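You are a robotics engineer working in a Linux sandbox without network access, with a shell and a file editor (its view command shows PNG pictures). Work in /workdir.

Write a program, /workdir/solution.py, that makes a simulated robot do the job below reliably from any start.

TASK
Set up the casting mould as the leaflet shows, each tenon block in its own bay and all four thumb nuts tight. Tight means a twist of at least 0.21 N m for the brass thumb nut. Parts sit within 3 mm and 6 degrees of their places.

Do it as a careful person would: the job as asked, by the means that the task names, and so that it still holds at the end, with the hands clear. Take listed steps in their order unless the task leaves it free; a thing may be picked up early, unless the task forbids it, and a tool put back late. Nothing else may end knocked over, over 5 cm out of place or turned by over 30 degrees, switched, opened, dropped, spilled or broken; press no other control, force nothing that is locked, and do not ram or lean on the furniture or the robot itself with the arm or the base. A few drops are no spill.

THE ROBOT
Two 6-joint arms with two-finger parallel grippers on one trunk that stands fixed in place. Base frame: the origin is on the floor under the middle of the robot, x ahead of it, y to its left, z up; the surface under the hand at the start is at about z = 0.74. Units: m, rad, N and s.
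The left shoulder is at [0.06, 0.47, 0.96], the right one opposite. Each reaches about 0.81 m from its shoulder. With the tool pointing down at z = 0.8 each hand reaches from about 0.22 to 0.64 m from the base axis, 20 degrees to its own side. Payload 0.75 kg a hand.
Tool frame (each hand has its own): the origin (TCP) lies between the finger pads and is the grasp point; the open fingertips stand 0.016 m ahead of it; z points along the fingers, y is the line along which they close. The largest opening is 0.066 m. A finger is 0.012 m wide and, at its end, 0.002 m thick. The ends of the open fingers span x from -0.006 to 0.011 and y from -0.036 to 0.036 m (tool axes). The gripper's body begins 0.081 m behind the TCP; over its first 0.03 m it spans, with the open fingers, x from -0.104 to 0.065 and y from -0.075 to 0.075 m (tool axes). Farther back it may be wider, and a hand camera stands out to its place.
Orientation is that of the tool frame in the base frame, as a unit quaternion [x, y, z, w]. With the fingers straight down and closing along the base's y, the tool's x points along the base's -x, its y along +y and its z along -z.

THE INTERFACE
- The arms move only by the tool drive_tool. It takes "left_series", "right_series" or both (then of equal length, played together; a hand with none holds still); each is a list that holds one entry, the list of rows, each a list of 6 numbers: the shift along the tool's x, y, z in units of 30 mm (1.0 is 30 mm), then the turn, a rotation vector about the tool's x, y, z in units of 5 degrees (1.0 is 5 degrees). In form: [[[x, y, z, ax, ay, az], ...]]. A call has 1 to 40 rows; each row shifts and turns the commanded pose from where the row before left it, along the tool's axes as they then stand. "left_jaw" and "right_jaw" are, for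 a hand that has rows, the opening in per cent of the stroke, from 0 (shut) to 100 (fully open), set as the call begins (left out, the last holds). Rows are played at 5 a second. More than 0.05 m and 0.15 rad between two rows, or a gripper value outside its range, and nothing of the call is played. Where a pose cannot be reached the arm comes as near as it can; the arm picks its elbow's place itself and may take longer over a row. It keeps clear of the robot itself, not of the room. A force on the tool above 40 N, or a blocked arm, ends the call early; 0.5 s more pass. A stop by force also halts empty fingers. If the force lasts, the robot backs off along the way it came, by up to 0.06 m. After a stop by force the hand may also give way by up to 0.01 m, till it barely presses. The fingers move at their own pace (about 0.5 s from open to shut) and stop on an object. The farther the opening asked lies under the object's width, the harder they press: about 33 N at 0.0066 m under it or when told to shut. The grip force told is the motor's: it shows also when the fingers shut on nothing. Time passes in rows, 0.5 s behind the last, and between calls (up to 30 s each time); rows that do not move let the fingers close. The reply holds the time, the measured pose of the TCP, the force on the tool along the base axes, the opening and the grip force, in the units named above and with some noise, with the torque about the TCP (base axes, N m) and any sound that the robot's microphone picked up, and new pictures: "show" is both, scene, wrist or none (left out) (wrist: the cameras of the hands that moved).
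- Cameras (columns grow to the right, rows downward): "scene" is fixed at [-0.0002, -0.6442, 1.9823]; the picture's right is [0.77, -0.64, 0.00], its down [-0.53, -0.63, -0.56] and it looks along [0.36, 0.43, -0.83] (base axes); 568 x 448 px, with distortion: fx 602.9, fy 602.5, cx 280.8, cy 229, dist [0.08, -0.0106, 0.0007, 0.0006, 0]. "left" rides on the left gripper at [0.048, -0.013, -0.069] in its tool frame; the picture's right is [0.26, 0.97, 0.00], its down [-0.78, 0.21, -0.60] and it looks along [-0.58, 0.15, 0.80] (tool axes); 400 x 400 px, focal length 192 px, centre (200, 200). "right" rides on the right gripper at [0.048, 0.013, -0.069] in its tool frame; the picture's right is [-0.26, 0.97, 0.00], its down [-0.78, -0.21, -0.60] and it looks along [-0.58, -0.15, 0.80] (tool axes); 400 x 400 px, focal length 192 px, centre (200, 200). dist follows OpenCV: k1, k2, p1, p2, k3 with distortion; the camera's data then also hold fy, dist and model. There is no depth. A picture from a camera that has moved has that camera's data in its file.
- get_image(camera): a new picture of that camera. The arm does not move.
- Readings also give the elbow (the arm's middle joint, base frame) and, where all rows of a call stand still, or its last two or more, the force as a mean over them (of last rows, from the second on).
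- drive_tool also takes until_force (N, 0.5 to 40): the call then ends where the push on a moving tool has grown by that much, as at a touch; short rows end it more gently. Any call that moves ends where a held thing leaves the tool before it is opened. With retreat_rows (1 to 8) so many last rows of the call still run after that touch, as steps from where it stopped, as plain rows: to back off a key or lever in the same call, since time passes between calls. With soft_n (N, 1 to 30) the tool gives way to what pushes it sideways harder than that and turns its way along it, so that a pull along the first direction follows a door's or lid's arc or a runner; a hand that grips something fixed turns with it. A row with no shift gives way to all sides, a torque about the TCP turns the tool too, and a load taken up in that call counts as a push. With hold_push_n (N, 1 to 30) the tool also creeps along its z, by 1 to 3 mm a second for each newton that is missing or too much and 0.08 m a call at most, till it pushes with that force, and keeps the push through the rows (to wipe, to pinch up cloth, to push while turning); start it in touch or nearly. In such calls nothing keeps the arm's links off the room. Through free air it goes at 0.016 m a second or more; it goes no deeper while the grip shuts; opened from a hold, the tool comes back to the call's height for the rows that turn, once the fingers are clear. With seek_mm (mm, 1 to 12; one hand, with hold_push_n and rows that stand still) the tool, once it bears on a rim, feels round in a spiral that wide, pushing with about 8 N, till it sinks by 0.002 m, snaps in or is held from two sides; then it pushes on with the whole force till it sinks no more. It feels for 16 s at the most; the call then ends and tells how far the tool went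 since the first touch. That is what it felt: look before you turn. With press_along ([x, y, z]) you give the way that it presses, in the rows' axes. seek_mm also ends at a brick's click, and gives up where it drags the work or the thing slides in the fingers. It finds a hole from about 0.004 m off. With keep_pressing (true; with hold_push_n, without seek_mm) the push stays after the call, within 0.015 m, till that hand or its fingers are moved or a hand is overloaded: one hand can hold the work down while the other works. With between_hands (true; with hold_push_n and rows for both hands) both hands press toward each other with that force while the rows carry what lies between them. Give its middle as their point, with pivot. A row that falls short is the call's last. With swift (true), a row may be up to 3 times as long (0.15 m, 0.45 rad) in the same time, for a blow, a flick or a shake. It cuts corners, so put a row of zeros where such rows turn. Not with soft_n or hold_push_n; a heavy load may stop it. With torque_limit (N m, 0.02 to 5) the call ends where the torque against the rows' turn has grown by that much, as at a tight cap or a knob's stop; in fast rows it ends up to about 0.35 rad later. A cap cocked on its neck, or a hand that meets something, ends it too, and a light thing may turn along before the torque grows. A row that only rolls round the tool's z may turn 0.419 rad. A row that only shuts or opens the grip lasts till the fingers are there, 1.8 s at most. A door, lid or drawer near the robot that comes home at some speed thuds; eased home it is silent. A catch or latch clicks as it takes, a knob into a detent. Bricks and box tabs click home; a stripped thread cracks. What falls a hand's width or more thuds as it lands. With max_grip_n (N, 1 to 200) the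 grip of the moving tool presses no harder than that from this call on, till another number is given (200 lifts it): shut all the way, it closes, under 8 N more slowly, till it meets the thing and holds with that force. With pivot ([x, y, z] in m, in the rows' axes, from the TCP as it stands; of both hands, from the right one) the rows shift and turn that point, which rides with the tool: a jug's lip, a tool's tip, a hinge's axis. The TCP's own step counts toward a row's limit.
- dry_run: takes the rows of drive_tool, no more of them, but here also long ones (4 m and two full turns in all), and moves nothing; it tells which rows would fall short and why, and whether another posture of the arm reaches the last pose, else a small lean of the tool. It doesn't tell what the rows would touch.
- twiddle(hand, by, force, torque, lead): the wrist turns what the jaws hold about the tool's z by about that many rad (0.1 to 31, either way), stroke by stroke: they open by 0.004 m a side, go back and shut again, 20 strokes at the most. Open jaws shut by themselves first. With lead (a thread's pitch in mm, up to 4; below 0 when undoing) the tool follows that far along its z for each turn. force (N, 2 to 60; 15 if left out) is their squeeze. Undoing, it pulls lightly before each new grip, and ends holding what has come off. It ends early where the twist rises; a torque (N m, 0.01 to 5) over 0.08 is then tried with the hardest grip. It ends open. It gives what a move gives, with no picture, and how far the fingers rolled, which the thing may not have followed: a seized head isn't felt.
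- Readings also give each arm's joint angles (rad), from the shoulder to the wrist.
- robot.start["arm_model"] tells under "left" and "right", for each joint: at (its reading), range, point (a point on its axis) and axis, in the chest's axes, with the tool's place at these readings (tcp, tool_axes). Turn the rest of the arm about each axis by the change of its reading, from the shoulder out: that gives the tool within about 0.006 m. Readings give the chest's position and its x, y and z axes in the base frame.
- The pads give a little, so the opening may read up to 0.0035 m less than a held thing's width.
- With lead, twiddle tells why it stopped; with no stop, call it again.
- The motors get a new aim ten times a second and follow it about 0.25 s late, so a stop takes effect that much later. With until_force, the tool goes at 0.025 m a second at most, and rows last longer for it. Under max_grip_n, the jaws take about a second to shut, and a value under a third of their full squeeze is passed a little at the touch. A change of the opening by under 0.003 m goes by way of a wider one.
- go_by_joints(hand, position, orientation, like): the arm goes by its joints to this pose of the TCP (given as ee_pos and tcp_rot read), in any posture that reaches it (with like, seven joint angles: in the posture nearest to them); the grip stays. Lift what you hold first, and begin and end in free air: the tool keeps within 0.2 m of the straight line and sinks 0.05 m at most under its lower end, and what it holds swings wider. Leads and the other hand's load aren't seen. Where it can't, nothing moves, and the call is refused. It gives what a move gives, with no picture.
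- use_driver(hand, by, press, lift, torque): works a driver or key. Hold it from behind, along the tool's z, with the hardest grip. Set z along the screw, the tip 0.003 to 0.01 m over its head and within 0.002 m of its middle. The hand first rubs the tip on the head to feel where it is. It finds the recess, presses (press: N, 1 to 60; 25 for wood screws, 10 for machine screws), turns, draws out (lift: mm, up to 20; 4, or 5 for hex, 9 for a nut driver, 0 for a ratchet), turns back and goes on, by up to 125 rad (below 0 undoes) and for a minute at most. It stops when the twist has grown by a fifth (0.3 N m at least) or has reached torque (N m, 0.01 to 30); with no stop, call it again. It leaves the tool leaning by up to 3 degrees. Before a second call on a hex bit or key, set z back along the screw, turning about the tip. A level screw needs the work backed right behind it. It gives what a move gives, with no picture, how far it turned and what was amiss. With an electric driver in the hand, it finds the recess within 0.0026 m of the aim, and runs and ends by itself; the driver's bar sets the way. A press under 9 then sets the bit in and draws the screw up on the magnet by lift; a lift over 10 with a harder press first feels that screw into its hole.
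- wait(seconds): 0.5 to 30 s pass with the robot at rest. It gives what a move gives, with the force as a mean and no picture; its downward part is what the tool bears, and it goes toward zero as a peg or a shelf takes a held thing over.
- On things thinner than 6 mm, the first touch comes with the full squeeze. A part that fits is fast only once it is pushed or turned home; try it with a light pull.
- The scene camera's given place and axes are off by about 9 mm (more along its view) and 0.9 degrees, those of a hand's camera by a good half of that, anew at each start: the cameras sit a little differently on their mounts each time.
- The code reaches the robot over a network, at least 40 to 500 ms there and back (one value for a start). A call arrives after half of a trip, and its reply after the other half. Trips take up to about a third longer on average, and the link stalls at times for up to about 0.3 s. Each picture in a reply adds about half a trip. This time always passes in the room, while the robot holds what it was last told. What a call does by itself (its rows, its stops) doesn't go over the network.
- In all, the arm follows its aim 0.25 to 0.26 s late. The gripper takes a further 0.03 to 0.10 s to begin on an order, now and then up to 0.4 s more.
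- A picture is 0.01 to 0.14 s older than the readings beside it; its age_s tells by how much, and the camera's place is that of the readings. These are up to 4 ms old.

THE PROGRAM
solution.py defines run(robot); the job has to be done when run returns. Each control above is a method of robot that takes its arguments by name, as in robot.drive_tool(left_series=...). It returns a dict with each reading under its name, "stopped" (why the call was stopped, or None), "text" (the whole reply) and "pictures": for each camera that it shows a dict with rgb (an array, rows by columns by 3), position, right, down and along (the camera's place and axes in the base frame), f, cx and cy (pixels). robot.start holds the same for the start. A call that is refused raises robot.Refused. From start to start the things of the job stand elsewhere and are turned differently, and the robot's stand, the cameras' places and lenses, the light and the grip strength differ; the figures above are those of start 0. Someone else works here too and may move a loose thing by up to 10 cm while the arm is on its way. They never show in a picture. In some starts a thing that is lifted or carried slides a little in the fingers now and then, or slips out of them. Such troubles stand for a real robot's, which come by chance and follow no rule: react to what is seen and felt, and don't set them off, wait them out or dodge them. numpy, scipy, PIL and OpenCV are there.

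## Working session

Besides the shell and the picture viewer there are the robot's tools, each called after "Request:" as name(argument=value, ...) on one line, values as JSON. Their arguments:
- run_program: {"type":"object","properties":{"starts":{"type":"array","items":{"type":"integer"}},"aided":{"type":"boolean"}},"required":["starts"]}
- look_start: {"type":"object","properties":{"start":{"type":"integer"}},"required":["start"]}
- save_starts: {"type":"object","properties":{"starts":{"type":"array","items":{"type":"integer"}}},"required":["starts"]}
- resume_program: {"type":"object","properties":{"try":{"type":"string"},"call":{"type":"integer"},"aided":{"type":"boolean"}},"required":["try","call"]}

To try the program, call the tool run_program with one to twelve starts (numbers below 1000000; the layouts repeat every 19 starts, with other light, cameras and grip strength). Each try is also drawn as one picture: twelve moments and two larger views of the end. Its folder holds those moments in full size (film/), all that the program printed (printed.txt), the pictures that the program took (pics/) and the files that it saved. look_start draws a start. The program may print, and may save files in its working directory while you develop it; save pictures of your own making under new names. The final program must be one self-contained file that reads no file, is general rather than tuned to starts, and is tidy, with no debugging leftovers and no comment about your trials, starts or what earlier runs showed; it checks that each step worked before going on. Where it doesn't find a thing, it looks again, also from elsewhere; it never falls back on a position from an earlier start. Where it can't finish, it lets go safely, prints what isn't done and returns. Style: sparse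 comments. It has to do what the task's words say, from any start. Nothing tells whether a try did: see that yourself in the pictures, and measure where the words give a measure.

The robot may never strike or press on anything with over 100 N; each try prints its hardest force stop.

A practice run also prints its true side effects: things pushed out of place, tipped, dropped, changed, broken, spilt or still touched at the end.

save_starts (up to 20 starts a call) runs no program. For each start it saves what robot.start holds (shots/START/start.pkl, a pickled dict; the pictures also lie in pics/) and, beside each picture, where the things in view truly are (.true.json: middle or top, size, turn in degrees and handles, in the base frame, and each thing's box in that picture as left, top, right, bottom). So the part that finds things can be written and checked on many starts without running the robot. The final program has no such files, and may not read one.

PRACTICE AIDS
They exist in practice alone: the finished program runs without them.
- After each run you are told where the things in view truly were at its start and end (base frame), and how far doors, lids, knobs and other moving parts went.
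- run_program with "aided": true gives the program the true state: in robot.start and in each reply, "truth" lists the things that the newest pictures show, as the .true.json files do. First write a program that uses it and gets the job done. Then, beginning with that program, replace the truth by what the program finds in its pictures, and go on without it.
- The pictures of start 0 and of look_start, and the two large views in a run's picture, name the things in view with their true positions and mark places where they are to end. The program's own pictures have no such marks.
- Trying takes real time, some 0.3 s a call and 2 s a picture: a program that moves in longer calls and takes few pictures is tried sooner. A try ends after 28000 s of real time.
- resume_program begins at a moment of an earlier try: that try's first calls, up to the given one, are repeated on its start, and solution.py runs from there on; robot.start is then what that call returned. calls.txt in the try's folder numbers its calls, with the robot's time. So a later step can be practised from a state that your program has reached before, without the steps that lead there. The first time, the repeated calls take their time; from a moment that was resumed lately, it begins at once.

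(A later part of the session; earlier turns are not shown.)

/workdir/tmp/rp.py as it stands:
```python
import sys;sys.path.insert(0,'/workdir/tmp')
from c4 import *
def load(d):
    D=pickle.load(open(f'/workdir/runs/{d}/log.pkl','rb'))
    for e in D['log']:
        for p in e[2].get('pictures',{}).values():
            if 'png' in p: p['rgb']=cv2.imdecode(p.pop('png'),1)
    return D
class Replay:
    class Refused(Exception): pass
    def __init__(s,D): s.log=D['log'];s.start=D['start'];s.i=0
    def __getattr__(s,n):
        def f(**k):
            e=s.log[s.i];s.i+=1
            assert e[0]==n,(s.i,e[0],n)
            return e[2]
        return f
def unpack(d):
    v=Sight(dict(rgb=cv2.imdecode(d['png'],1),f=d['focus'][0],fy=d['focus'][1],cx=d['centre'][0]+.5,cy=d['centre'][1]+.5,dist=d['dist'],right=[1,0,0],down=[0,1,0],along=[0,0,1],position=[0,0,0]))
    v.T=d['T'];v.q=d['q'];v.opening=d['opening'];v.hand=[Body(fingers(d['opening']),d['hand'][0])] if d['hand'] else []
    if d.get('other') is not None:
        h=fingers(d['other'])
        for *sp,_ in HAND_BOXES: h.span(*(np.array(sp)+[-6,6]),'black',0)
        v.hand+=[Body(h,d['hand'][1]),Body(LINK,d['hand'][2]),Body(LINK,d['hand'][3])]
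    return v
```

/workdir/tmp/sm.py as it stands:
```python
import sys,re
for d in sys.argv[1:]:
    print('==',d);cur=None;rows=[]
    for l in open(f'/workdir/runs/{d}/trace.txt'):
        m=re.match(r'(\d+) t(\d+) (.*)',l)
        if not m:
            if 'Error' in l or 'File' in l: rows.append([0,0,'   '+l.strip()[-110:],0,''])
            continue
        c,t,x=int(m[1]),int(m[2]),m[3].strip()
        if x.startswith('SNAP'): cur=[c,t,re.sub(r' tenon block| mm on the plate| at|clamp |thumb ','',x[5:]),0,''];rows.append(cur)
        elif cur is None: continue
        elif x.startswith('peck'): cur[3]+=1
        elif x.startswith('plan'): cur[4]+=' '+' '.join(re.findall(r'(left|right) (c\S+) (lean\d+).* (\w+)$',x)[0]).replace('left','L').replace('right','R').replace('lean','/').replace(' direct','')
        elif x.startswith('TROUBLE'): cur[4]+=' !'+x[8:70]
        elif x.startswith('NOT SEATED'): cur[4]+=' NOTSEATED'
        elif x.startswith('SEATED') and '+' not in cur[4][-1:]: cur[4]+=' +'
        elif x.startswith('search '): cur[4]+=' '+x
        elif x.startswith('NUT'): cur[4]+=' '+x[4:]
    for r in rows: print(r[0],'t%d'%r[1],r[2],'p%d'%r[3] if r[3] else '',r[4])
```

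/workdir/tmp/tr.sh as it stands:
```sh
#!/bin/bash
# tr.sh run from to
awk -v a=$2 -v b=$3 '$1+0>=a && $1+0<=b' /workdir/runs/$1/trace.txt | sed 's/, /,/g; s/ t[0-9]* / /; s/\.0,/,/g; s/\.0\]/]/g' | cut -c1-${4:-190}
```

```bash
cd /workdir && cat src/f_arm.py
```

```text
# ---------------------------------------------------------------- the arms

UPPER_ARM, FOREARM, TOOL_LENGTH = np.array([0.06, 0, 0.3]), 0.3, 0.1997
FLANGE = np.array([[0, 0, 1.0], [0, 1, 0], [-1, 0, 0]])
LOWER = np.array([-2.0, -1.6, 0.4, -2.9, 0.22, -2.9])
UPPER = np.array([2.0, 1.21, 2.73, 2.9, 2.1, 2.9])
DOWN = np.diag([-1.0, 1, -1])
PARKED = np.array([0, -0.5, 2.0, 0, 1.55, 0])
SOFTNESS = np.array([0, 1.0, 1.1, 0, 6.0, 0])


class Trouble(Exception):
    """A step went wrong in a way that another attempt may put right."""


def chain(q):
    """Points on the joint axes, the axes and the tool's pose, all in the shoulder's frame."""
    waist = rot_z(q[0])
    elbow = waist @ rot_y(q[1]) @ UPPER_ARM
    forearm = waist @ rot_y(q[1] + q[2] - np.pi / 2)
    wrist = elbow + FOREARM * forearm[:, 0]
    hand = forearm @ rot_x(q[3]) @ rot_y(q[4])
    R = hand @ rot_x(q[5]) @ FLANGE
    points = np.array([0 * elbow, 0 * elbow, elbow, wrist, wrist, wrist])
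    axes = np.array([UP, waist[:, 1], waist[:, 1], forearm[:, 0], hand[:, 1], hand[:, 0]])
    return points, axes, pose(wrist + TOOL_LENGTH * R[:, 2], R)


def forward(q):
    return chain(q)[2]


def joints_for(T):
    """Joint angles for tool poses in the shoulder's frame. Beyond reach the elbow is straight."""
    wrist = T[..., :3, 3] - TOOL_LENGTH * T[..., :3, 2]
    x, y, z = np.moveaxis(wrist, -1, 0)
    a, b, d, bend = norm(UPPER_ARM), FOREARM, norm(wrist, axis=-1), np.arctan2(UPPER_ARM[0], UPPER_ARM[2])
    waist = np.arctan2(y, x)
    shoulder = np.arctan2(np.hypot(x, y), z) - np.arccos(np.clip((a * a + d * d - b * b) / (2 * a * d), -1, 1)) - bend
    elbow = np.pi - np.arccos(np.clip((a * a + b * b - d * d) / (2 * a * b), -1, 1)) + bend
    c, s, cp, sp = np.cos(waist), np.sin(waist), np.sin(shoulder + elbow), -np.cos(shoulder + elbow)
    forearm = np.stack([np.stack(row, -1) for row in ((c * cp, s * cp, -sp), (-s, c, 0 * c), (c * sp, s * sp, cp))], -2)
    W = forearm @ T[..., :3, :3] @ FLANGE.T
    return np.stack([waist, shoulder, elbow, np.arctan2(W[..., 1, 0], -W[..., 2, 0]), np.arccos(W[..., 0, 0].clip(-1, 1)),
                     np.arctan2(W[..., 0, 1], W[..., 0, 2])], -1)


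def strain(q):
    """A cost that grows as joints near their limits, and is infinite beyond them."""
    room = np.minimum(q - LOWER, UPPER - q)
    cost = ((1 - room / [0.3, 0.12, 0.4, 0.8, 0.5, 0.8]).clip(0) ** 2 * [1, 1, 2, 1, 1, 1]).sum(-1)
    return np.where(room.min(-1) > 0, cost + 0.03 * (q[..., 3] ** 2 + q[..., 5] ** 2), np.inf)


def lag(q, way):
    """How far the soft joints come to rest from their aim, given the way each last moved."""
    reach = np.hypot(*chain(q)[0][3, :2])
    return np.array([0, 0.036 * reach, 0.009, 0, 0, 0]) - way * np.array([0.004, 0.027 * reach, 0.008, 0.004, 0.004, 0.004])


def ramp(start, end, step=0.045):
    """Joint angles, row by row, that ease from one posture to another."""
    samples = [forward(start + share * (end - start)) for share in np.linspace(0, 1, 7)]
    steps = np.array([gap(a, b) for a, b in zip(samples, samples[1:])])
    count = 6 * max(norm(steps[:, :3], axis=1).max() / step, norm(steps[:, 3:], axis=1).max() / (3 * step))
    count = int(np.ceil(count))
    shares = np.cumsum(np.r_[0.5, np.ones(count - 1), 0.5]) / count if count > 1 else [1.0]
    return [start + share * (end - start) for share in shares]


class Arm:
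    """One arm. It learns from its camera how far its true pose lies from its readings."""

    PRIOR = np.r_[[1.7 * DEG] * 6, 20 * MM, 20 * MM, 5 * MM, [0.7 * DEG] * 3, [4 * MM] * 3, [0.4 * DEG] * 3]

    def __init__(self, robot, name):
        self.robot, self.name = robot, name
        self.signs = np.array([-1, 1, 1, -1, 1, -1]) if name == 'left' else np.ones(6)
        start = robot.start
        self.shoulder = pose(self.told(start)[:3, 3] - forward(self.angles(start))[:3, 3])
        self.mount = inv(self.told(start)) @ View(start['pictures'][name]).T
        self.origin, self.drift = self.shoulder, np.eye(4)
        self.errors, self.cov, self.fixes = np.zeros(18), np.diag(self.PRIOR ** 2), []
        self.held = self.hold = self.grip = self.width = None
        self.read(start)
        self.lose_aim()

    def lose_aim(self):
        self.aim, self.wanted, self.way, self.adrift = self.q, self.q, np.zeros(6), True
        self.trim, self.landings = np.zeros(6), 0

    def told(self, reply):
        return pose(reply[f'{self.name}_ee_pos'], Rotation.from_quat(reply[f'{self.name}_tcp_rot']).as_matrix())

    def angles(self, reply):
        return np.array(reply[f'{self.name}_joint angles'])[[0, 1, 3, 4, 5, 6]] * self.signs

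    def read(self, reply):
        self.q = self.refined(self.angles(reply), self.told(reply), 8e-4)
        self.opening = reply[f'{self.name}_grip_width'] / MM
        self.reply = reply

    def refined(self, q, told, doubt):
        """Joint angles that agree better with the told pose of the tool, which is read more finely."""
        points, axes, T = chain(q)
        weight = 1 / np.repeat([1e-4, 7e-4], 3)
        J = np.hstack([np.cross(axes, T[:3, 3] - points), axes]).T * weight[:, None]
        return q + np.linalg.solve(J.T @ J + np.eye(6) / doubt ** 2, J.T @ (gap(self.shoulder @ T, told) * weight))

    @property
    def base(self):
        return nudged(self.origin, self.errors[6:12])

    def tool(self, q=None):
        return self.drift @ self.base @ forward((self.q if q is None else q) + self.errors[:6])

    def solve(self, T):
        return joints_for(inv(self.drift @ self.base) @ T) - self.errors[:6]

    def links(self, q):
        """Poses of the upper arm and the forearm, each with its z along it."""
        points, axes, _ = chain(q + self.errors[:6])
        ways = unit(points[2:4] - points[1:3])
        return [self.base @ pose(start, np.column_stack([np.cross(axes[1], way), axes[1], way]))
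                for start, way in zip(points[1:3], ways)]

    def bodies(self, q=None):
        """The arm as it stands in the other arm's way and sight."""
        q, hand = self.q if q is None else q, fingers(self.opening)
        for *spans, _ in HAND_BOXES:
            hand.span(*(np.array(spans) + [-6, 6]), 'black', 0)
        return [Body(hand, self.tool(q))] + [Body(LINK, T) for T in self.links(q)]

    def camera(self, q):
        """The camera's expected pose and how it depends on the errors."""
        base = self.base
        points, axes, T = chain(q + self.errors[:6])
        tool = base @ T
        camera = tool @ nudged(self.mount, self.errors[12:])
        axes, eye = axes @ base[:3, :3].T, camera[:3, 3]
        J = np.zeros((6, 18))
        J[:, :6] = np.hstack([np.cross(axes, eye - apply(base, points)), axes]).T
        J[:, 6:12] = np.eye(6)
        J[:3, 9:12] = np.cross(np.eye(3), eye - base[:3, 3]).T
        J[:3, 12:15] = J[3:, 15:] = tool[:3, :3]
        return camera, J

    def learn(self):
        for _ in range(3):
            info, pull = np.diag(self.PRIOR ** -2), -self.errors / self.PRIOR ** 2
            for q, seen, weight in self.fixes:
                camera, J = self.camera(q)
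                miss = gap(camera, seen)
                doubt = np.linalg.inv(np.eye(6) + weight @ J @ self.cov @ J.T) @ weight
                weight = weight / (1 + (miss @ doubt @ miss / 25) ** 2)
                info, pull = info + J.T @ weight @ J, pull + J.T @ weight @ miss
            self.errors = self.errors + np.linalg.solve(info, pull)
            self.cov = np.linalg.inv(info)

    def place_view(self, view, scene, play=1e-3):
        """Put a view of this hand where the readings and the landmarks say. Gives information and support."""
        view.T, J = self.camera(view.q)
        tool = self.base @ forward(view.q + self.errors[:6])
        view.hand = [Body(fingers(view.opening), tool)]
        if self.held:
            view.hand.append(Body(self.held.shape, tool @ self.grip))
        expected, plate = view.T, PLATE.T.copy()
        info, fit = locate_camera(view, scene, 2 * J @ self.cov @ J.T + spread(0.5, 0.1), play)
        if fit < 0.3:
            for body in view.hand:
                body.T = expected @ inv(view.T) @ body.T
            view.T, PLATE.T[:], info = expected, plate, 0 * info
        return info, fit

    def add_fix(self, view, info):
        if info.any():
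            weight = np.linalg.inv(np.eye(6) + info @ spread(0.3, 0.05)) @ info
            others = [fix for fix in self.fixes[10:] if norm(fix[0] - view.q) > 0.1]
            self.fixes = self.fixes[:10] + others[-40:] + [(view.q, view.T.copy(), weight)]
            self.learn()

    def calibrate(self, views):
        """Find the errors from scratch, beginning with the view that fits best. Gives how many views agree."""
        ranked = sorted(views, key=lambda view: -self.place_view(view, FURNITURE)[1])
        for first in range(3):
            self.errors, self.cov, self.fixes = np.zeros(18), np.diag(self.PRIOR ** 2), []
            for view in ranked[first:] + ranked[:first]:
                self.add_fix(view, self.place_view(view, FURNITURE)[0])
            if len(self.fixes) > 0.7 * len(views):
                break
        self.fixes = []
        found = [(view, self.place_view(view, FURNITURE)[0]) for view in views]
        self.cov = np.diag(self.PRIOR ** 2)
        for view, info in found:
            self.add_fix(view, info)
        return len(self.fixes)

    def rows(self, path):
        """Rows for drive_tool, each with the posture that it aims at."""
        rows, last = [], self.aim
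        for q in path:
            step = gap(forward(last), forward(q))
            parts = int(max(norm(step[:3]) / 0.047, norm(step[3:]) / 0.14)) + 1
            for aim in np.linspace(last, q, parts + 1)[1:]:
                T, last = inv(forward(last)) @ forward(aim), aim
                rows.append((np.r_[T[:3, 3] / 0.03, rotvec(T[:3, :3]) / (5 * DEG)].tolist(), aim))
        return rows

    def drive(self, path, jaw=None, **options):
        """Aim at the postures of a path one after another. `jaw` is the opening in mm."""
        rows = self.rows(path)
        if jaw is not None:
            options[f'{self.name}_jaw'] = float(np.clip(jaw / 0.66, 0, 100))
        for begin in range(0, len(rows), 40):
            series, aims = zip(*rows[begin:begin + 40])
            self.read(self.robot.drive_tool(**{f'{self.name}_series': [list(series)]}, **options))
            self.aim = aims[-1]
            if self.reply['stopped']:
                self.lose_aim()
                raise Trouble(f'the {self.name} arm stopped: {self.reply["stopped"]}')

    def follow(self, path, jaw=None, **options):
        """Pass through postures, aiming beyond them by the joints' lag."""
        aims = []
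        for q in path:
            self.way, self.wanted = (self.way + (q - self.wanted) / 0.002).clip(-1, 1), q
            aims.append(q - lag(q, self.way) + self.trim)
        self.drive(aims, jaw, **options)

    def glide(self, T, step, jaw=None):
        """Go straight to a pose, in rows of `step` at the most."""
        start = self.tool(self.wanted)
        way = gap(start, T)
        count = int(max(norm(way[:3]), 0.1 * norm(way[3:])) / step) + 1
        self.follow([self.solve(nudged(start, way * (k + 1) / count)) for k in range(count)], jaw)

    def set_jaw(self, jaw, rows=2):
        self.drive([self.aim] * rows, jaw)

    def miss(self, T, points):
        """How far points of the tool frame lie from where a pose wants them; height counts for less."""
        return norm((apply(self.tool(), points) - apply(T, points)) * [1, 1, 0.4], axis=1).max()

    def give(self, T, point):
        """The way in which the aim must pass a blocked point for the soft arm to press it straight down."""
        points, axes, _ = chain(self.solve(T))
        levers = np.cross(axes, apply(inv(self.base), point) - points) @ self.base[:3, :3].T
        way = levers.T @ (SOFTNESS * levers[:, 2])
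        return -way / way[2]

    def descend(self, T, way=-UP, jaw=None):
        """Come down to a pose from a little above it, every joint always from the same side."""
        target = self.solve(T)
        lead = self.solve(shifted(T, -0.01 * way)) - target
        extra = np.where(np.abs(lead) < 0.007, np.where(lead < -0.002, -0.007, 0.007) - lead, 0)
        path = [target + share * lead + early * extra
                for share, early in ((1, 1), (1, 1), (0.7, 0.3), (0.4, 0), (0.17, 0), (0, 0))]
        self.follow(path, jaw)

    def correct(self, T):
        """Trim the aim toward a pose; the landings scatter, so each one counts for less than the last."""
        self.landings += 1
        self.trim = (self.trim + max(1 / self.landings, 0.35) * (self.solve(T) - self.q)).clip(-0.04, 0.04)

    def land(self, T, points, tolerance, tries=6, jaw=None, way=-UP):
        """Descend to a pose in free air again and again, until it is met."""
        for _ in range(tries):
            self.descend(T, way, jaw=jaw)
            if self.miss(T, points) < tolerance:
                return True
            self.correct(T)
        return False

    def press(self, depth, step=2.5 * MM):
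        """Aim lower by `depth`; where something is in the way, the soft arm bears on it lightly."""
        self.glide(shifted(self.tool(self.wanted), -depth * UP), step)

    def relax(self, jaw=None):
        """Take the aim back to the height that the hand has, so that it stops bearing down."""
        T = self.tool(self.wanted)
        self.wanted = self.solve(shifted(T, max(self.tool()[2, 3] - T[2, 3], 0) * UP))
        self.follow([self.wanted], jaw)

    def anchor(self, q):
        """Go to a posture by an absolute order, so that the commanded pose is known again."""
        T, like = self.shoulder @ forward(q), np.insert(q * self.signs, 2, 0)
        self.read(self.robot.go_by_joints(hand=self.name, position=T[:3, 3].tolist(), like=like.tolist(),
                                          orientation=Rotation.from_matrix(T[:3, :3]).as_quat().tolist()))
        self.lose_aim()
        if not self.reply['stopped']:
            self.aim, self.adrift = q, False

    def picture(self):
        view = Sight(self.robot.get_image(camera=self.name)['pictures'][self.name])
        view.q = self.q = self.refined(self.q, view.T @ inv(self.mount), 3e-3)
        view.opening = self.opening
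        return view
```

```bash
cd /workdir && sed -i "s/(lean\\\\d+)\.\* (\\\\w+)\$',x)\[0\])/(lean\\\\S+).* (\\\\w+)\$',x)[0])/" tmp/sm.py && grep -n "lean" tmp/sm.py | cut -c1-200; python3 tmp/sm.py 021_start10 021_start4 021_start2 021_start1 021_start6
```

```text
13:        elif x.startswith('plan'): cur[4]+=' '+' '.join(re.findall(r'(left|right) (c\S+) (lean\S+).* (\w+)$',x)[0]).replace('left','L').replace('right','R').replace('lean','/').replace(' direct',''
== 021_start10
29 t44 blue (46, 47) p1  L c0.5 /30 +
45 t80 green (0, 47)   R c2.1 /0 stop
61 t115 green (0, 47) p1  L c0.0 /nan +
80 t151 red (-46, 47)   R c2.6 /30 stop
98 t191 red (-46, 47) p1  L c0.0 /nan +
116 t225 end wall (0, -83) p1  L c1.6 /30 +
140 t268 end wall (0, 83) p2  L c0.7 /20 +
174 t320 bay wall (69, 0) p9  L c1.6 /30 +
265 t461 bay wall (23, 0) p5  L c0.4 /20 +
328 t560 bay wall (-23, 0) p1  L c0.2 /10 +
357 t607 bay wall (-69, 0) p1  search bay wall L c0.1 /0 +
405 t687 bar (0, 42)   R c2.1 /0 stop
424 t744 bar (0, 42) p1  L c0.1 /nan +
454 t797 bar (0, -42) p1  R c1.1 /40 +
483 t846 washer (96, 42) p2  L c0.6 /25 +
522 t909 washer (96, -42)   R c3.0 /5 stop
538 t967 washer (96, -42) p2  L c0.9 /35 L c1.0 /35 +
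578 t1040 washer (-96, 42) p1  R c0.7 /30 +
611 t1094 washer (-96, -42) p1  R c0.5 /10 +
640 t1141 nuts  
== 021_start4
29 t41 blue (46, 47)   R c2.5 /0 stop
47 t81 blue (46, 47)   L c0.5 /30 !the blue tenon block cannot be put in as it is held
70 t126 blue (46, 47) p3  L c0.5 /30 +
102 t174 green (0, 47)   R c2.3 /0 stop
118 t202 green (0, 47)   L c0.3 /20 !the green tenon block cannot be put in as it is held +
145 t253 green (0, 47)   L c0.3 /20 !the left arm stopped: stopped in row 4 (left hand): the force  +
176 t311 green (0, 47)   L c0.3 /20 !the green tenon block cannot be put in as it is held
190 t339 nuts  
== 021_start2
29 t40 blue (46, 47)   R c17.1 /48 stop
47 t101 blue (46, 47)   R c3.5 /40 stop
63 t138 blue (46, 47) p1  L c0.1 /10 L c0.0 /0 +
87 t177 green (0, 47) p1  L c2.8 /50 +
108 t210 red (-46, 47) p1  L c3.6 /50 +
128 t242 end wall (0, -83) p2  L c0.3 /10 +
162 t297 end wall (0, 83) p1  L c0.3 /0 +
184 t328 bay wall (69, 0) p1  L c0.7 /20 NOTSEATED
213 t376 bay wall (69, -0) p1  L c0.7 /17 NOTSEATED
245 t447 bay wall (69, 0) p1  L c0.7 /17 NOTSEATED
277 t514 bay wall (69, 0) p1  L c0.9 /14 NOTSEATED
308 t579 bay wall (69, 0)   L c0.8 /15 !the fingers did not get down round the bay wall + NOTSEATED
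324 t640 end wall (0, 83)   L c18.5 /50 stop !the left arm stopped: stopped in row 21 (left hand): the held  + NOTSEATED + search red tenon block search end wall
449 t891 red (-46, 47)   search red tenon block L c16.2 /29 stop search red tenon block L c16.2 /20 stop search red tenon block L c16.2 /26 stop search red tenon block L c16.2 /46 stop search red tenon block L c16.2 /41 stop !the red tenon block is not where it seemed to be + search red tenon block
1030 t1965 red (-46, 47)   L c16.2 /47 stop search red tenon block L c16.2 /36 stop search red tenon block L c16.2 /41 stop search red tenon block L c16.2 /19 stop search red tenon block L c16.2 /32 stop !the red tenon block is not where it seemed to be + search red tenon block
1553 t2896 red (-46, 47)   L c16.2 /6 stop search red tenon block L c16.2 /52 stop search red tenon block L c16.2 /37 stop search red tenon block L c16.2 /35 stop search red tenon block L c16.2 /26 stop !the red tenon block is not where it seemed to be
1917 t3615 nuts  
== 021_start1
29 t43 blue (46, 47)   R c2.3 /0 stop
47 t86 blue (46, 47) p1  L c0.2 /20 +
68 t126 green (0, 47) p1  R c2.0 /40 +
90 t170 red (-46, 47) p1  L c0.5 /30 +
112 t214 end wall (0, -83)   L c2.2 /0 stop
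128 t251 end wall (0, -83) p1  R c0.2 /10 +
154 t300 end wall (0, 83)   L c0.6 /20 !the end wall cannot be put in as it is held +
178 t346 end wall (0, 83) p1  L c0.4 /20 +
201 t389 bay wall (69, 0) p1  L c1.9 /30 +
231 t448 bay wall (23, 0) p1  L c0.7 /30 +
261 t498 bay wall (-23, 0) p1  L c0.3 /10 +
291 t546 bay wall (-69, 0) p4  L c0.3 /10 +
348 t629 bar (0, 42) p1  R c2.2 /50 !the right arm stopped: stopped in row 11 (right hand): the for !no clear way for the left arm +
391 t713 bar (0, 42) p1  L c0.1 /10 +
421 t767 bar (0, -42) p1  R c0.4 /20 +
451 t816 washer (96, 42)   R c2.8 /0 stop
468 t874 washer (96, 42) p2  L c0.7 /30 +
505 t935 washer (96, -42) p1  R c1.0 /35 +
535 t986 washer (-96, 42) p3  R c0.5 /20 +
583 t1064 washer (-96, -42) p1  R c0.1 /0 +
613 t1110 nuts  
== 021_start6
29 t42 blue (46, 47)   R c3.2 /40 stop
47 t84 blue (46, 47) p1  L c0.1 /10 +
67 t124 green (0, 47)   R c2.0 /0 stop
84 t157 green (0, 47) p1  L c0.0 /nan +
103 t196 red (-46, 47)   R c2.1 /10 stop
119 t227 red (-46, 47)   L c0.0 /nan !the fingers did not get down round the red tenon block +
133 t257 red (-46, 47) p1  L c0.0 /0 +
152 t295 end wall (0, -83) p1  L c1.2 /30 +
176 t337 end wall (0, 83) p1  L c0.6 /20 +
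202 t377 bay wall (69, 0) p1  L c1.6 /30 +
230 t435 bay wall (23, 0) p1  L c0.4 /20 +
262 t487 bay wall (-23, 0) p1  L c0.2 /1 +
293 t537 bay wall (-69, 0) p1  L c0.1 /0 +
321 t582 bar (0, 42)   L c3.8 /40 !the fingers did not get down round the clamp bar + NOTSEATED +
337 t620 end wall (0, -83)   R c20.3 /6 stop !the fingers did not close on the end wall +
354 t673 end wall (0, -83)   R c18.4 /8 stop R c2.9 /10 stop
373 t726 end wall (0, -83)   R c0.8 /20 !the right arm stopped: stopped in row 3 (right hand): the forc + search clamp bar
432 t842 nuts  
```

```bash
cd /workdir && tmp/tr.sh 021_start3 144 445 170
```

```text
144  look#27 cam [0.52,0.61] dr [0.3,0.1] pl [-0.3,0.4,0.1]
144  SEATED end wall at (0,-83) mm on the plate [0.59,0.59][0.67,0.67] 
144 SNAP end wall at (0,83) mm on the plate
144 plan end wall [133,255,23] tilt0 left c0.5 lean20 [0,0,15] direct
146  look#29 cam [0.45] dr [0.1] pl [0.4,0.8,0.1]
146  confirm True fit0.48 [-0,-0.4,-0][-0,-0,-0.1]
147  land [1]
151  look#30 cam [0.64] dr [0.2] pl [0.4,0.8,0.1] held[0.64,0.64,0.65][0.73,0.73,0.74] [-1.8,0.5,-0.6][-0,-0.2,-0.1] at [131.8,256.4,65.4] w15.5
151  taken [-2.1,0.5,-1.4][-0,-0,-0.1]
151 insert end wall at (0,83) mm on the plate
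154  watch 2 [-33,-148,194]
156  look#31 cam [0.43,0.53] dr [1.3,0.2] pl [-0.2,-0,-0.1] held[0.5,0.51,0.51][0.59,0.6,0.6] [0.6,-0,-0.6][-0.3,0.1,-0] at [-3.6,83.7,63] w15.5
156   sunk [-17,-16.9,-19.1,-18.9]
159  land [2.4,1.7,2.5]
160   peck 1 [-1.3,-1.1,-3.9][-0.8,-0.3,-0.1]
162  look#33 cam [0.28,0.52] dr [0.1,0.2] pl [-0.2,0,-0.1] held[0.52,0.52,0.52][0.6,0.61,0.61] [-0.3,0,0.6][0.3,-0.1,0] at [-0.9,83.9,40.7] w15.5
162   sunk [4,3.7,4.9,4.6]
162   in [4,3.7,4.9,4.6]
167  look#35 cam [0.53,0.52] dr [0.7,0.2] pl [-0.1,-0,-0.1]
167  SEATED end wall at (0,83) mm on the plate [0.55,0.56][0.64,0.65] 
167 SNAP bay wall at (69,0) mm on the plate
167 plan bay wall [-53,256,21] tilt0 left c1.7 lean30 [-46,-0,14] direct
169  look#37 cam [0.54] dr [0.2] pl [-0.4,-0.1,-0]
169  confirm True fit0.50 [0.2,0.1,-0.1][0,-0.1,0.1]
171  land [1.6,1.1]
176  look#38 cam [0.57] dr [0.4] pl [-0.4,-0.1,-0] held[0.67,0.57,0.58][0.74,0.65,0.66] [0,-0.1,-1.3][0,0.3,-0.1] at [-53.3,257.2,66.2] w9.1
176  taken [2.1,-0.1,-2.1][0,0.4,-0.1]
176 insert bay wall at (69,0) mm on the plate
179  watch 2 [-113,-26,237]
181  look#39 cam [0.6,0.51] dr [0.4,0.1] pl [-0.5,0.6,-0.2] held[0.63,0.63,0.63][0.7,0.7,0.7] [-0.9,0.5,0.2][-0.1,-0.3,0] at [72.8,2.5,103.1] w9.1
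181   sunk [-19.1,-19.1,-19,-19]
181   slots [68.2,0.1] -0.21 ['[-0.2,-0.5,-0][0.8,-0,0.2]','[-0.2,0.3,-0][0.4,-0,-0]']
184  land [1.9,2.5,2.4]
185   peck 1 [0.3,1.8,-6][0,-0.4,0.2]
187  look#41 cam [0.65,0.46] dr [0.5,0.1] pl [-0.4,-0.1,0] held[0.68,0.68,0.67][0.76,0.76,0.76] [-0.3,0,0][0.2,-0.2,0.1] at [69.9,3.2,78.2] w9.1
187   sunk [5.8,5.6,6,5.8]
190  look#43 cam [0.63,0.45] dr [0.1,0.1] pl [0.1,0.2,-0] held[0.72,0.72,0.72][0.81,0.81,0.81] [0.1,0,0.1][0,0.1,-0] at [70.5,0.6,70] w9.1
193  look#45 cam [0.64,0.51] dr [0.8,0.1] pl [-0.3,0.4,0] held[0.75,0.75,0.75][0.84,0.84,0.84] [1.2,-0.1,-1][0,1.4,-0.3] at [70.6,0.4,51.4] w9.2
193   in [35.4,35.3,29.9,29.9]
198  look#47 cam [0.62,0.52] dr [0.7,0] pl [-0.4,0.1,0.1]
198  SEATED bay wall at (69,-0) mm on the plate [0.74,0.75][0.82,0.84] 
198 SNAP bay wall at (23,0) mm on the plate
198 plan bay wall [-98,256,21] tilt0 left c0.6 lean20 [-12,-0,7] direct
200  look#49 cam [0.62] dr [0.2] pl [0.3,-0.1,0.2]
200  confirm True fit0.56 [-0.1,0.2,0][-0,-0,0.3]
202  land [1.2,1]
207  look#50 cam [0.7] dr [0.2] pl [0.3,-0.1,0.2] held[0.69,0.63,0.6][0.75,0.7,0.67] [-0.2,0.1,-0.7][0.1,-0.6,-0.1] at [-99.5,255.9,65.5] w9.4
207  taken [-0.4,0.1,-0.7][0.1,-0.6,-0.1]
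207 insert bay wall at (23,0) mm on the plate
210  watch 2 [-201,12,164]
212  look#51 cam [0.59,0.44] dr [0.4,0.1] pl [0.3,0,-0.1] held[0.54,0.54,0.57][0.58,0.58,0.61] [-2.3,0.5,0.6][-0.7,-0.2,0] at [26.1,3,105.2] w9.3
212   sunk [-21,-20.8,-21.5,-21.3]
212   slots [23.3,0.2] -0.20 ['[-0.1,-0.2,-0][-0.5,0,0.1]','[0.1,0.3,-0][-0.1,0,0.2]']
215  land [1.7,1.5,1.3]
216   peck 1 [-1.2,1.4,-6.2][-0.1,-0.5,-0.1]
218  look#53 cam [0.61,0.44] dr [0.5,0.2] pl [0.5,0.1,-0] held[0.55,0.55,0.55][0.59,0.59,0.59] [0.6,-0.1,-0.8][0.1,0.7,0] at [23.7,2.4,78.5] w9.3
218   sunk [6.7,6.6,4.4,4.2]
221  look#55 cam [0.59,0.42] dr [0.8,0.2] pl [0.6,0,-0.1] held[0.59,0.58,0.58][0.63,0.63,0.63] [-0.2,0,0.1][0.1,0.1,0] at [24.8,0.8,69.5] w9.3
224  look#57 cam [0.6,0.43] dr [0.9,0.2] pl [0.6,-0.1,-0.1] held[0.71,0.71,0.71][0.76,0.76,0.76] [0.1,0.1,0.2][0.3,-0,0.1] at [23.3,0.4,43.6] w9.3
224   in [40.2,40.1,40.6,40.6]
229  look#59 cam [0.61,0.43] dr [0.7,0.2] pl [0.7,0.1,-0.1]
229  SEATED bay wall at (23,0) mm on the plate [0.76,0.81][0.82,0.87] 
229 SNAP bay wall at (-23,0) mm on the plate
229 plan bay wall [-8,255,21] tilt0 left c0.3 lean10 [12,0,7] direct
231  look#61 cam [0.5] dr [0.1] pl [-0.1,0.7,0.1]
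231  confirm True fit0.56 [-0.1,0,-0][0,0.1,-0.1]
232  land [1]
236  look#62 cam [0.63] dr [0.1] pl [-0.1,0.7,0.1] held[0.49,0.54,0.68][0.55,0.6,0.73] [-0.1,-0.1,-4][-0.3,2.1,-0.8] at [-8,258.2,68] w8.8
236  taken [1.1,-0.1,-4.2][-0.3,2.4,-0.8]
236 insert bay wall at (-23,0) mm on the plate
239  watch 2 [-240,-58,165]
241  look#63 cam [0.51,0.45] dr [1.1,0.2] pl [0.5,-0.1,-0.1] held[0.49,0.5,0.5][0.5,0.5,0.5] [0,0,0.3][-0.1,0.4,-0.1] at [-23.6,-0.4,107.6] w8.8
241   sunk [-22.5,-22.5,-24.6,-24.6]
241   slots [-22.4,-0.1] 0.02 ['[0.3,-0.3,0][0.3,0,0]','[0,0.3,0][-0.2,0,-0.1]']
244  land [1.6,1.9,0.4]
245   peck 1 [-0.7,2,-9.5][0.2,0.1,0.1]
247  look#65 cam [0.55,0.45] dr [1.1,0.2] pl [0.4,0.1,-0.1] held[0.45,0.52,0.52][0.42,0.49,0.49] [-0.7,0.4,3.5][-0.2,0.6,0.2] at [-23.6,2.2,71.3] w8.8
247   sunk [14,14,11.4,11.4]
250  look#67 cam [0.57,0.43] dr [1.3,0.2] pl [0.5,-0.1,-0.1] held[0.58,0.58,0.58][0.56,0.56,0.56] [-0.4,0.4,0.2][-0.6,-0.1,0] at [-22.8,5.2,61.1] w8.8
253  look#69 cam [0.52,0.45] dr [1.2,0.2] pl [0.6,-0.1,-0.1] held[0.61,0.61,0.62][0.58,0.58,0.58] [0.4,0.1,0.1][0.4,0.7,0] at [-22.3,3.4,49.9] w8.8
253   in [34.3,34.4,33.7,33.8]
258  look#71 cam [0.53,0.45] dr [0.8,0.3] pl [0.4,0,-0.1]
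258  NOT SEATED bay wall at (-23,-0) mm on the plate [0.36,0.79][0.42,0.86] [0.1,3.2,4.9][3.6,-2.9,-0.6] fit0.79
258 SNAP bay wall at (-23,-0) mm on the plate
258 plan bay wall [-22,3,48] tilt5 left c0.2 lean7 [12,-0,7] direct
260  look#73 cam [0.58] dr [0.2] pl [-0.2,0.2,-0]
260  confirm True fit0.71 [-0.2,-0.1,0][-0,-0.2,0]
260 plan bay wall [37,255,21] tilt0 left c0.3 lean10 [12,0,7] direct
262  look#74 cam [0.47] dr [0] pl [-0.2,0.7,0.1]
262  confirm True fit0.56 [-0.3,-0.4,0.3][0.1,-0.1,0.1]
263  land [0.9]
267  look#75 cam [0.58] dr [0.1] pl [-0.2,0.7,0.1] held[0.47,0.54,0.62][0.53,0.59,0.68] [-0.5,-0.2,-3.7][-0.3,2.2,-0.7] at [35.8,257.1,67] w9.2
267  taken [0.8,-0.2,-4.1][-0.3,2.6,-0.7]
267 insert bay wall at (-23,-0) mm on the plate
268  watch 2 [-239,-56,166]
270  look#76 cam [0.55,0.46] dr [0.8,0.3] pl [0.5,-0.1,-0.1] held[0.47,0.45,0.45][0.47,0.45,0.45] [0,-0.3,-1.6][-0.4,1.5,-0.4] at [-23.5,-0.2,106.5] w9.2
270   sunk [-19.8,-19.8,-25.3,-25.2]
270   slots [-22.4,-0.4] -0.01 ['[0.3,-0.5,0][-0.4,0,0.1]','[0,-0.2,-0][0.1,-0,0.1]']
273  land [4.6,1.4,1.5]
274   peck 1 [2.3,-1,6.6][-1.2,-1.2,0.3]
276  look#78 cam [0.58,0.47] dr [1.1,0.4] pl [0.6,-0.1,-0.1] held[0.36,0.37,0.37][0.33,0.35,0.35] [-0.5,0.5,3.9][0.4,3.2,0.2] at [-20.3,-1.1,87] w9.2
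276   sunk [-0,0.1,-6.3,-6.1]
279  look#80 cam [0.55,0.46] dr [0.9,0.3] pl [0.4,-0.1,-0.1] held[0.45,0.44,0.44][0.43,0.42,0.42] [-0.4,0.1,0][-0.2,-0.4,-0.1] at [-25.6,0.7,87.5] w9.2
279   slots [-22.5,-0.1] -0.13 ['[-0,-0,-0][0,-0,0]','[0.1,-0.2,-0][-0.2,-0,0.1]']
280  land [0.9]
281   peck 2 [0.3,-1.5,4][-1.4,-0.8,0.2]
283  look#82 cam [0.53,0.46] dr [1.1,0.3] pl [0.6,-0.1,-0.1] held[0.32,0.37,0.37][0.29,0.34,0.34] [0.8,0.2,1.1][-0.3,3,0.4] at [-22.5,0.6,86.8] w9.2
283   sunk [-0.4,-0.2,-5.4,-5.1]
286  look#84 cam [0.51,0.42] dr [1,0.3] pl [0.5,-0.1,-0.1] held[0.34,0.37,0.39][0.31,0.35,0.36] [-2,-0.7,-2.6][-0.5,1.6,-0.5] at [-30.8,1.1,90.2] w9.2
286   slots [-22.4,-0.2] -0.14 ['[0.1,-0.1,0][0.1,0,0]','[0.2,-0.3,-0][-0,-0,0.1]']
289  land [3.9,1.5,1.8]
290   peck 3 [6.1,-0.6,5.9][-1.4,-1.3,0.8]
292  look#86 cam [0.56,0.47] dr [0.9,0.4] pl [0.9,-0.4,-0.1] held[0.25,0.32,0.31][0.21,0.28,0.27] [-1.3,-0.5,0.3][-0.5,6.2,-0.1] at [-18.4,-0.9,89.7] w9.2
292   sunk [0.9,1.3,-12.9,-12.6]
295  look#88 cam [0.56,0.46] dr [0.9,0.2] pl [0.5,-0.1,-0.1] held[0.36,0.36,0.36][0.32,0.32,0.32] [0,0.1,0.9][0.3,-0.9,0.2] at [-20.2,0.3,91.3] w9.2
295   slots [-22.6,-0.6] -0.19 ['[-0.2,-0,-0][0.1,-0,-0]','[0.2,-0.6,-0][0.5,-0,0.1]']
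298  land [1.4,1.8,1.8]
299   peck 0 [3.5,-3,6.4][-1.4,-0.8,0.5]
301  look#90 cam [0.59,0.47] dr [0.8,0.3] pl [0.8,-0.2,-0.1] held[0.25,0.31,0.32][0.19,0.25,0.27] [2.2,-0.2,0.7][-0.1,4.9,0.2] at [-20.2,-0.6,88.6] w9.2
301   sunk [0.3,0.5,-9.8,-9.6]
304  look#92 cam [0.56,0.46] dr [1.1,0.3] pl [0.6,-0.2,-0.1] held[0.36,0.36,0.36][0.3,0.3,0.31] [-0,0.3,1.1][0.4,-1.3,0.1] at [-22.3,1.1,89.8] w9.2
304   slots [-22.5,-0.3] -0.30 ['[-0.5,-0.3,-0][0.1,-0,-0.1]','[0.1,-0.1,-0][-0.2,-0,0.1]']
307  land [3.3,1.7,1]
308   peck 1 [2.1,-1.9,4.1][-0.7,-0.7,0.4]
310  look#94 cam [0.59,0.46] dr [0.8,0.2] pl [0.7,-0.2,-0.1] held[0.33,0.33,0.33][0.27,0.27,0.27] [1.1,-0,0.2][-0.3,3,-0.1] at [-21.3,0.5,87.5] w9.2
310   sunk [-0.3,-0.2,-6.9,-6.8]
313  look#96 cam [0.54,0.46] dr [1,0.3] pl [0.6,-0.2,-0.1] held[0.35,0.34,0.31][0.28,0.28,0.25] [-0,0.2,0.5][0.2,-1.1,0.3] at [-23.6,1.5,87.8] w9.2
313   slots [-22.6,0.1] -0.27 ['[-0.4,-0.3,0][0,0,-0.1]','[0.1,0.5,-0][-0.7,0,-0]']
314  land [1.2]
315   peck 2 [3.1,-1.3,3.3][-0.9,-0.7,0.2]
317  look#98 cam [0.57,0.47] dr [1.1,0.3] pl [0.7,-0.3,-0.1] held[0.3,0.29,0.36][0.25,0.24,0.29] [5.6,-0.3,-3.2][-0.3,3.3,-0.5] at [-20,7.1,87.1] w9.2
317   sunk [0.3,0.5,-6.7,-6.5]
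320  look#100 cam [0.54,0.46] dr [1.1,0.3] pl [0.6,-0.2,-0.1] held[0.36,0.39,0.4][0.29,0.32,0.33] [-1.4,0.3,1.2][0.3,-1.5,0.2] at [-22.4,7.1,87.3] w9.2
320   slots [-22.4,-0.6] -0.24 ['[-0.2,-0.2,0][-0,0,-0]','[0.2,-0.6,-0][0.3,-0,0.1]']
323  land [1.9,1.4,2.2]
324   peck 3 [4.5,-1.1,2.8][-1.4,-0.7,1.1]
326  look#102 cam [0.54,0.47] dr [2.1,0.2] pl [0.6,-0.2,-0.1] held[0.28,0.28,0.3][0.22,0.22,0.24] [2.4,-0,-0][-0.5,2.8,-0.5] at [-17.5,2.6,85.8] w9.2
326   sunk [0.1,0.3,-4,-3.8]
329  look#104 cam [0.55,0.47] dr [1,0.3] pl [0.6,-0.2,-0.1] held[0.32,0.31,0.34][0.25,0.24,0.27] [-0.9,0,0.4][0.4,-0.8,0.4] at [-21.3,2.4,86.4] w9.2
329   slots [-22.4,-0.3] -0.04 ['[0.1,-0.1,0][0,-0,-0]','[-0,-0.3,-0][0.1,-0,-0]']
332  land [2,1.8,1.8]
333   peck 0 [2.4,-2,1.9][-1.1,-0.6,0.6]
335  look#106 cam [0.52,0.47] dr [1.1,0.3] pl [0.6,-0.1,-0.1] held[0.33,0.34,0.35][0.26,0.27,0.28] [1,-0.1,0][-0.2,1.3,0.1] at [-20.6,0.4,85.4] w9.2
335   sunk [-1.1,-0.9,-1.9,-1.7]
338  look#108 cam [0.55,0.46] dr [0.9,0.3] pl [0.6,-0.2,-0.1] held[0.33,0.33,0.33][0.27,0.27,0.26] [-0.8,0.3,-0.3][-0.2,-0.1,0.2] at [-21.4,0.6,87.9] w9.2
338   slots [-22.7,-0.7] -0.26 ['[-0.6,-0.5,0][0.6,-0,-0.2]','[-0.1,-0.2,-0][0.4,-0,-0.1]']
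340  land [3,1.1]
341   peck 1 [1.6,-2,2.2][-0.9,-0.3,0.2]
343  look#110 cam [0.5,0.48] dr [1,0.3] pl [0.7,-0.2,-0.1] held[0.35,0.36,0.35][0.29,0.29,0.29] [-0.1,-0.1,0.9][0.4,0.9,-0.2] at [-21.9,-1.7,85.5] w9.2
343   sunk [-1.3,-1.3,-1.8,-1.8]
346  look#112 cam [0.52,0.46] dr [1,0.2] pl [0.5,-0.1,-0.1] held[0.29,0.31,0.32][0.22,0.24,0.25] [-0.7,-0.1,0.1][0.3,0.3,0.3] at [-25.4,-0.5,86.9] w9.2
346   slots [-22.3,-0.6] -0.08 ['[0.1,-0.1,0][0.1,0,0]','[0.2,-0.7,-0][0.3,-0,0.1]']
349  land [1.4,1.4,0.8]
350   peck 2 [-0.1,-1.5,2.3][-1,-0.4,0.1]
352  look#114 cam [0.52,0.46] dr [1.2,0.2] pl [0.6,-0.2,-0.1] held[0.31,0.36,0.36][0.24,0.29,0.29] [0.7,-0,-0.1][-0.1,1.6,0.2] at [-22.8,0.4,85.7] w9.2
352   sunk [-0.8,-0.7,-2.7,-2.6]
355  look#116 cam [0.51,0.45] dr [1.1,0.2] pl [0.5,-0.1,-0.1] held[0.33,0.35,0.34][0.26,0.28,0.27] [-0.7,-0.1,0.1][-0,-0.4,0.2] at [-28.6,1.5,86.5] w9.2
355   slots [-22.7,-0.2] -0.16 ['[-0.4,-0.2,-0][-0,-0,-0]','[-0.1,-0,0][0.1,0,-0.1]']
358  land [2.1,2.8,2.2]
359   peck 3 [2.5,-1.6,1.9][-0.6,-0.6,0.4]
361  look#118 cam [0.52,0.47] dr [1.1,0.3] pl [0.7,-0.2,-0.1] held[0.39,0.38,0.4][0.32,0.31,0.33] [1,-0.1,-0.7][-0.4,1.2,-0.2] at [-20.9,1.2,85.9] w9.2
361   sunk [-1,-0.9,-3,-2.8]
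364  look#120 cam [0.52,0.46] dr [1,0.2] pl [0.5,-0.2,-0.1] held[0.39,0.38,0.4][0.33,0.31,0.33] [0.1,0.2,-0.1][-0.2,-0,0] at [-21.5,4.3,90.7] w9.2
364   slots [-22.6,-0.1] -0.13 ['[-0.2,0.1,-0][-0.4,0,0]','[-0,-0.1,-0][-0.1,-0,-0]']
365  land [1.2]
366   peck 0 [3.5,-0.9,2.3][-0.7,-0.6,0.4]
368  look#122 cam [0.5,0.47] dr [1,0.3] pl [0.7,-0.2,-0] held[0.35,0.33,0.36][0.28,0.26,0.29] [0.9,-0.1,-0.1][0.2,0.9,-0.1] at [-19.5,1.3,85.7] w9.2
368   sunk [-1.4,-1.3,-2.1,-2]
371  look#124 cam [0.51,0.47] dr [1.1,0.3] pl [0.6,-0.1,-0.1] held[0.34,0.26,0.33][0.27,0.19,0.25] [-1.1,0.3,0.9][0.1,-0.2,0.5] at [-18.9,1.7,91.8] w9.2
371   slots [-22.6,-0] -0.14 ['[-0.3,0.2,-0][-0.7,-0,0.1]','[-0.1,-0.2,-0][0.1,-0,-0]']
372  land [0.9]
373   peck 1 [-0.7,-3.6,1.8][-0.6,-0.6,-0.2]
375  look#126 cam [0.5,0.46] dr [1,0.3] pl [0.6,-0.1,-0.1] held[0.33,0.34,0.33][0.26,0.26,0.26] [-0,-0.2,0.2][0.1,0.6,-0.2] at [-24.5,-2.1,85.6] w9.2
375   sunk [-1.4,-1.3,-1.8,-1.7]
378  look#128 cam [0.5,0.46] dr [1.1,0.3] pl [0.6,-0.1,-0.1] held[0.36,0.36,0.35][0.28,0.28,0.28] [-0.4,-0,-0][-0,-0,0.2] at [-27.7,-0.1,88.9] w9.2
378   slots [-22.5,-0.1] -0.05 ['[-0.1,-0.1,-0][0,-0,0]','[-0.1,0,-0][-0.2,-0,-0.1]']
378 TROUBLE the bay wall does not go in
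378 PRINT bay wall at (-23,0) mm on the plate: the bay wall does not go in
378 recover
380  look#130 cam [0.5] dr [0.2] pl [-0.2,0.6,-0] held[0.35,0.35,0.35][0.26,0.27,0.26] [-0.8,0,-0.5][0.1,-1.7,-0.2] at [-29.5,2.4,107.3] w9.2
380 put down
383  look#131 cam [0.43] dr [0.1] pl [2.2,1.1,1.1] held[0.38,0.4,0.4][0.31,0.32,0.33] [0,-0,-0.2][-0,0.1,-0] at [-183.9,40.3,34.1] w9.2
385  land [4.9,0.6]
391  look#132 cam [0.55] dr [0.2] pl [-0.4,0.3,0.1]
394  look#133 cam [0.49] dr [0.2] pl [-0.1,0.1,-0.1]
394  SEATED blue tenon block at (46,47) mm on the plate [0.59,0.6][0.98,0.98] 
394  SEATED green tenon block at (0,47) mm on the plate [0.46,0.47][0.78,0.8] 
394  SEATED red tenon block at (-46,47) mm on the plate [0.49,0.51][0.81,0.83] 
394  NOT SEATED end wall at (0,-83) mm on the plate [0.2,0.23,0.19][0.17,0.18,0.27] [11.7,-29.1,-21.4][88.8,0.7,0.1] fit0.19
394  NOT SEATED end wall at (0,83) mm on the plate [0.12,0.27,0.57][0.15,0.32,0.69] [-0.9,17.8,-10][90,0.6,0.8] fit0.57
394  SEATED bay wall at (69,-0) mm on the plate [0.73,0.78][0.78,0.82] 
394  SEATED bay wall at (23,0) mm on the plate [0.75,0.78][0.8,0.82] 
394 search bay wall
396  look#134 cam [0.54] dr [0.2] pl [-0.1,0.1,-0]
398  look#135 cam [0.61] dr [0.2] pl [-0.1,0,0.2]
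401  look#136 cam [0.48] dr [0.3] pl [-0.3,0.4,-0]
403  look#137 cam [0.48] dr [0.1] pl [1.2,-0.8,0.1]
405  look#138 cam [0.59] dr [0.3] pl [1.2,-0.8,0.1]
407  look#139 cam [0.47] dr [0.1] pl [1.3,-0.7,-0.6]
409  look#140 cam [0.62] dr [0.3] pl [-0.4,0,0]
411  look#141 cam [0.62] dr [0.1] pl [-0.4,0,0]
413  look#142 cam [0.5] dr [0.1] pl [-0.1,-0.1,-0]
415  look#143 cam [0.52] dr [0.2] pl [-0.1,-0.1,-0]
417  look#144 cam [0.55] dr [0.1] pl [-0.1,-0.1,-0]
420  look#145 cam [0.43] dr [0.1] pl [1.4,0.4,-0.3]
422  look#146 cam [0.53] dr [0.2] pl [1.4,0.4,-0.3]
424  look#147 cam [0.62] dr [0.1] pl [1.4,0.4,-0.3]
426  look#148 cam [0.42] dr [0.1] pl [1.4,0.4,-0.3]
428  look#149 cam [0.54] dr [0.2] pl [1.4,0.4,-0.3]
430  look#150 cam [0.44] dr [0.1] pl [1.4,0.4,-0.3]
432  look#151 cam [0.45] dr [0.3] pl [1.4,0.4,-0.3]
434  look#152 cam [0.42] dr [0.1] pl [1.4,0.4,-0.3]
436  look#153 cam [0.54] dr [0.1] pl [-0.1,0.1,-0.1]
438  look#154 cam [0.5] dr [0.2] pl [0.3,0.2,0.1]
441  look#155 cam [0.44] dr [0.2] pl [-0.1,0.2,-0]
441  searched [([-183,37,9],0,0.38),([-23,-8,43],0,0.72)]
441 SNAP end wall at (0,-83) mm on the plate
441 plan end wall [-1,101,30] tilt90 left c17.9 lean54 [77,-6,-0] stop
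443  look#156 cam [0.57] dr [0.3] pl [-0,0.2,0.1]
443  confirm True fit0.61 [0.5,0,0.1][0.9,0.6,0]
```

```bash
cd /workdir && export OPENBLAS_NUM_THREADS=1 && cat tmp/lk.py | head -40; python3 tmp/lk.py 021_start3 67r 68r 69r 70r 71r 72r
```

```text
import sys;sys.path.insert(0,'/workdir/tmp')
from rp import *
def looks(d): return pickle.load(open(f'/workdir/runs/{d}/log.pkl','rb'))['looks']
def restore(L):
    v=unpack(L['view']);LEAFLET.T=L['leaflet'];PLATE.T[:]=L.get('plate',np.eye(4));parts=[Part(KINDS[k],T) for k,T,s in L['parts']]
    held=Part(KINDS[L['held'][0]],L['held'][1]) if L['held'] else None
    return v,parts,held
def pic(L,scale=1.6,over=True,crop=None):
    v,parts,held=restore(L);B=parts+([held] if held else [])
    return draw(v,(B+LANDMARKS) if over else [Body(Shape().box((0,0,-900),(1,1,1),'none'))],FURNITURE+B+v.hand,scale,crop=crop)
if __name__=='__main__':
    Ls=looks(sys.argv[1]);ims=[]
    for a in sys.argv[2:]:
        im=pic(Ls[int(a.rstrip('r'))],over=not a.endswith('r'));cv2.putText(im,a,(5,20),0,.7,(0,255,255),2);ims.append(im)
    while len(ims)%3 and len(ims)>3: ims.append(0*ims[0])
    cv2.imwrite('/workdir/tmp/o.png',np.vstack([np.hstack(ims[i:i+3]) for i in range(0,len(ims),3)]))
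```

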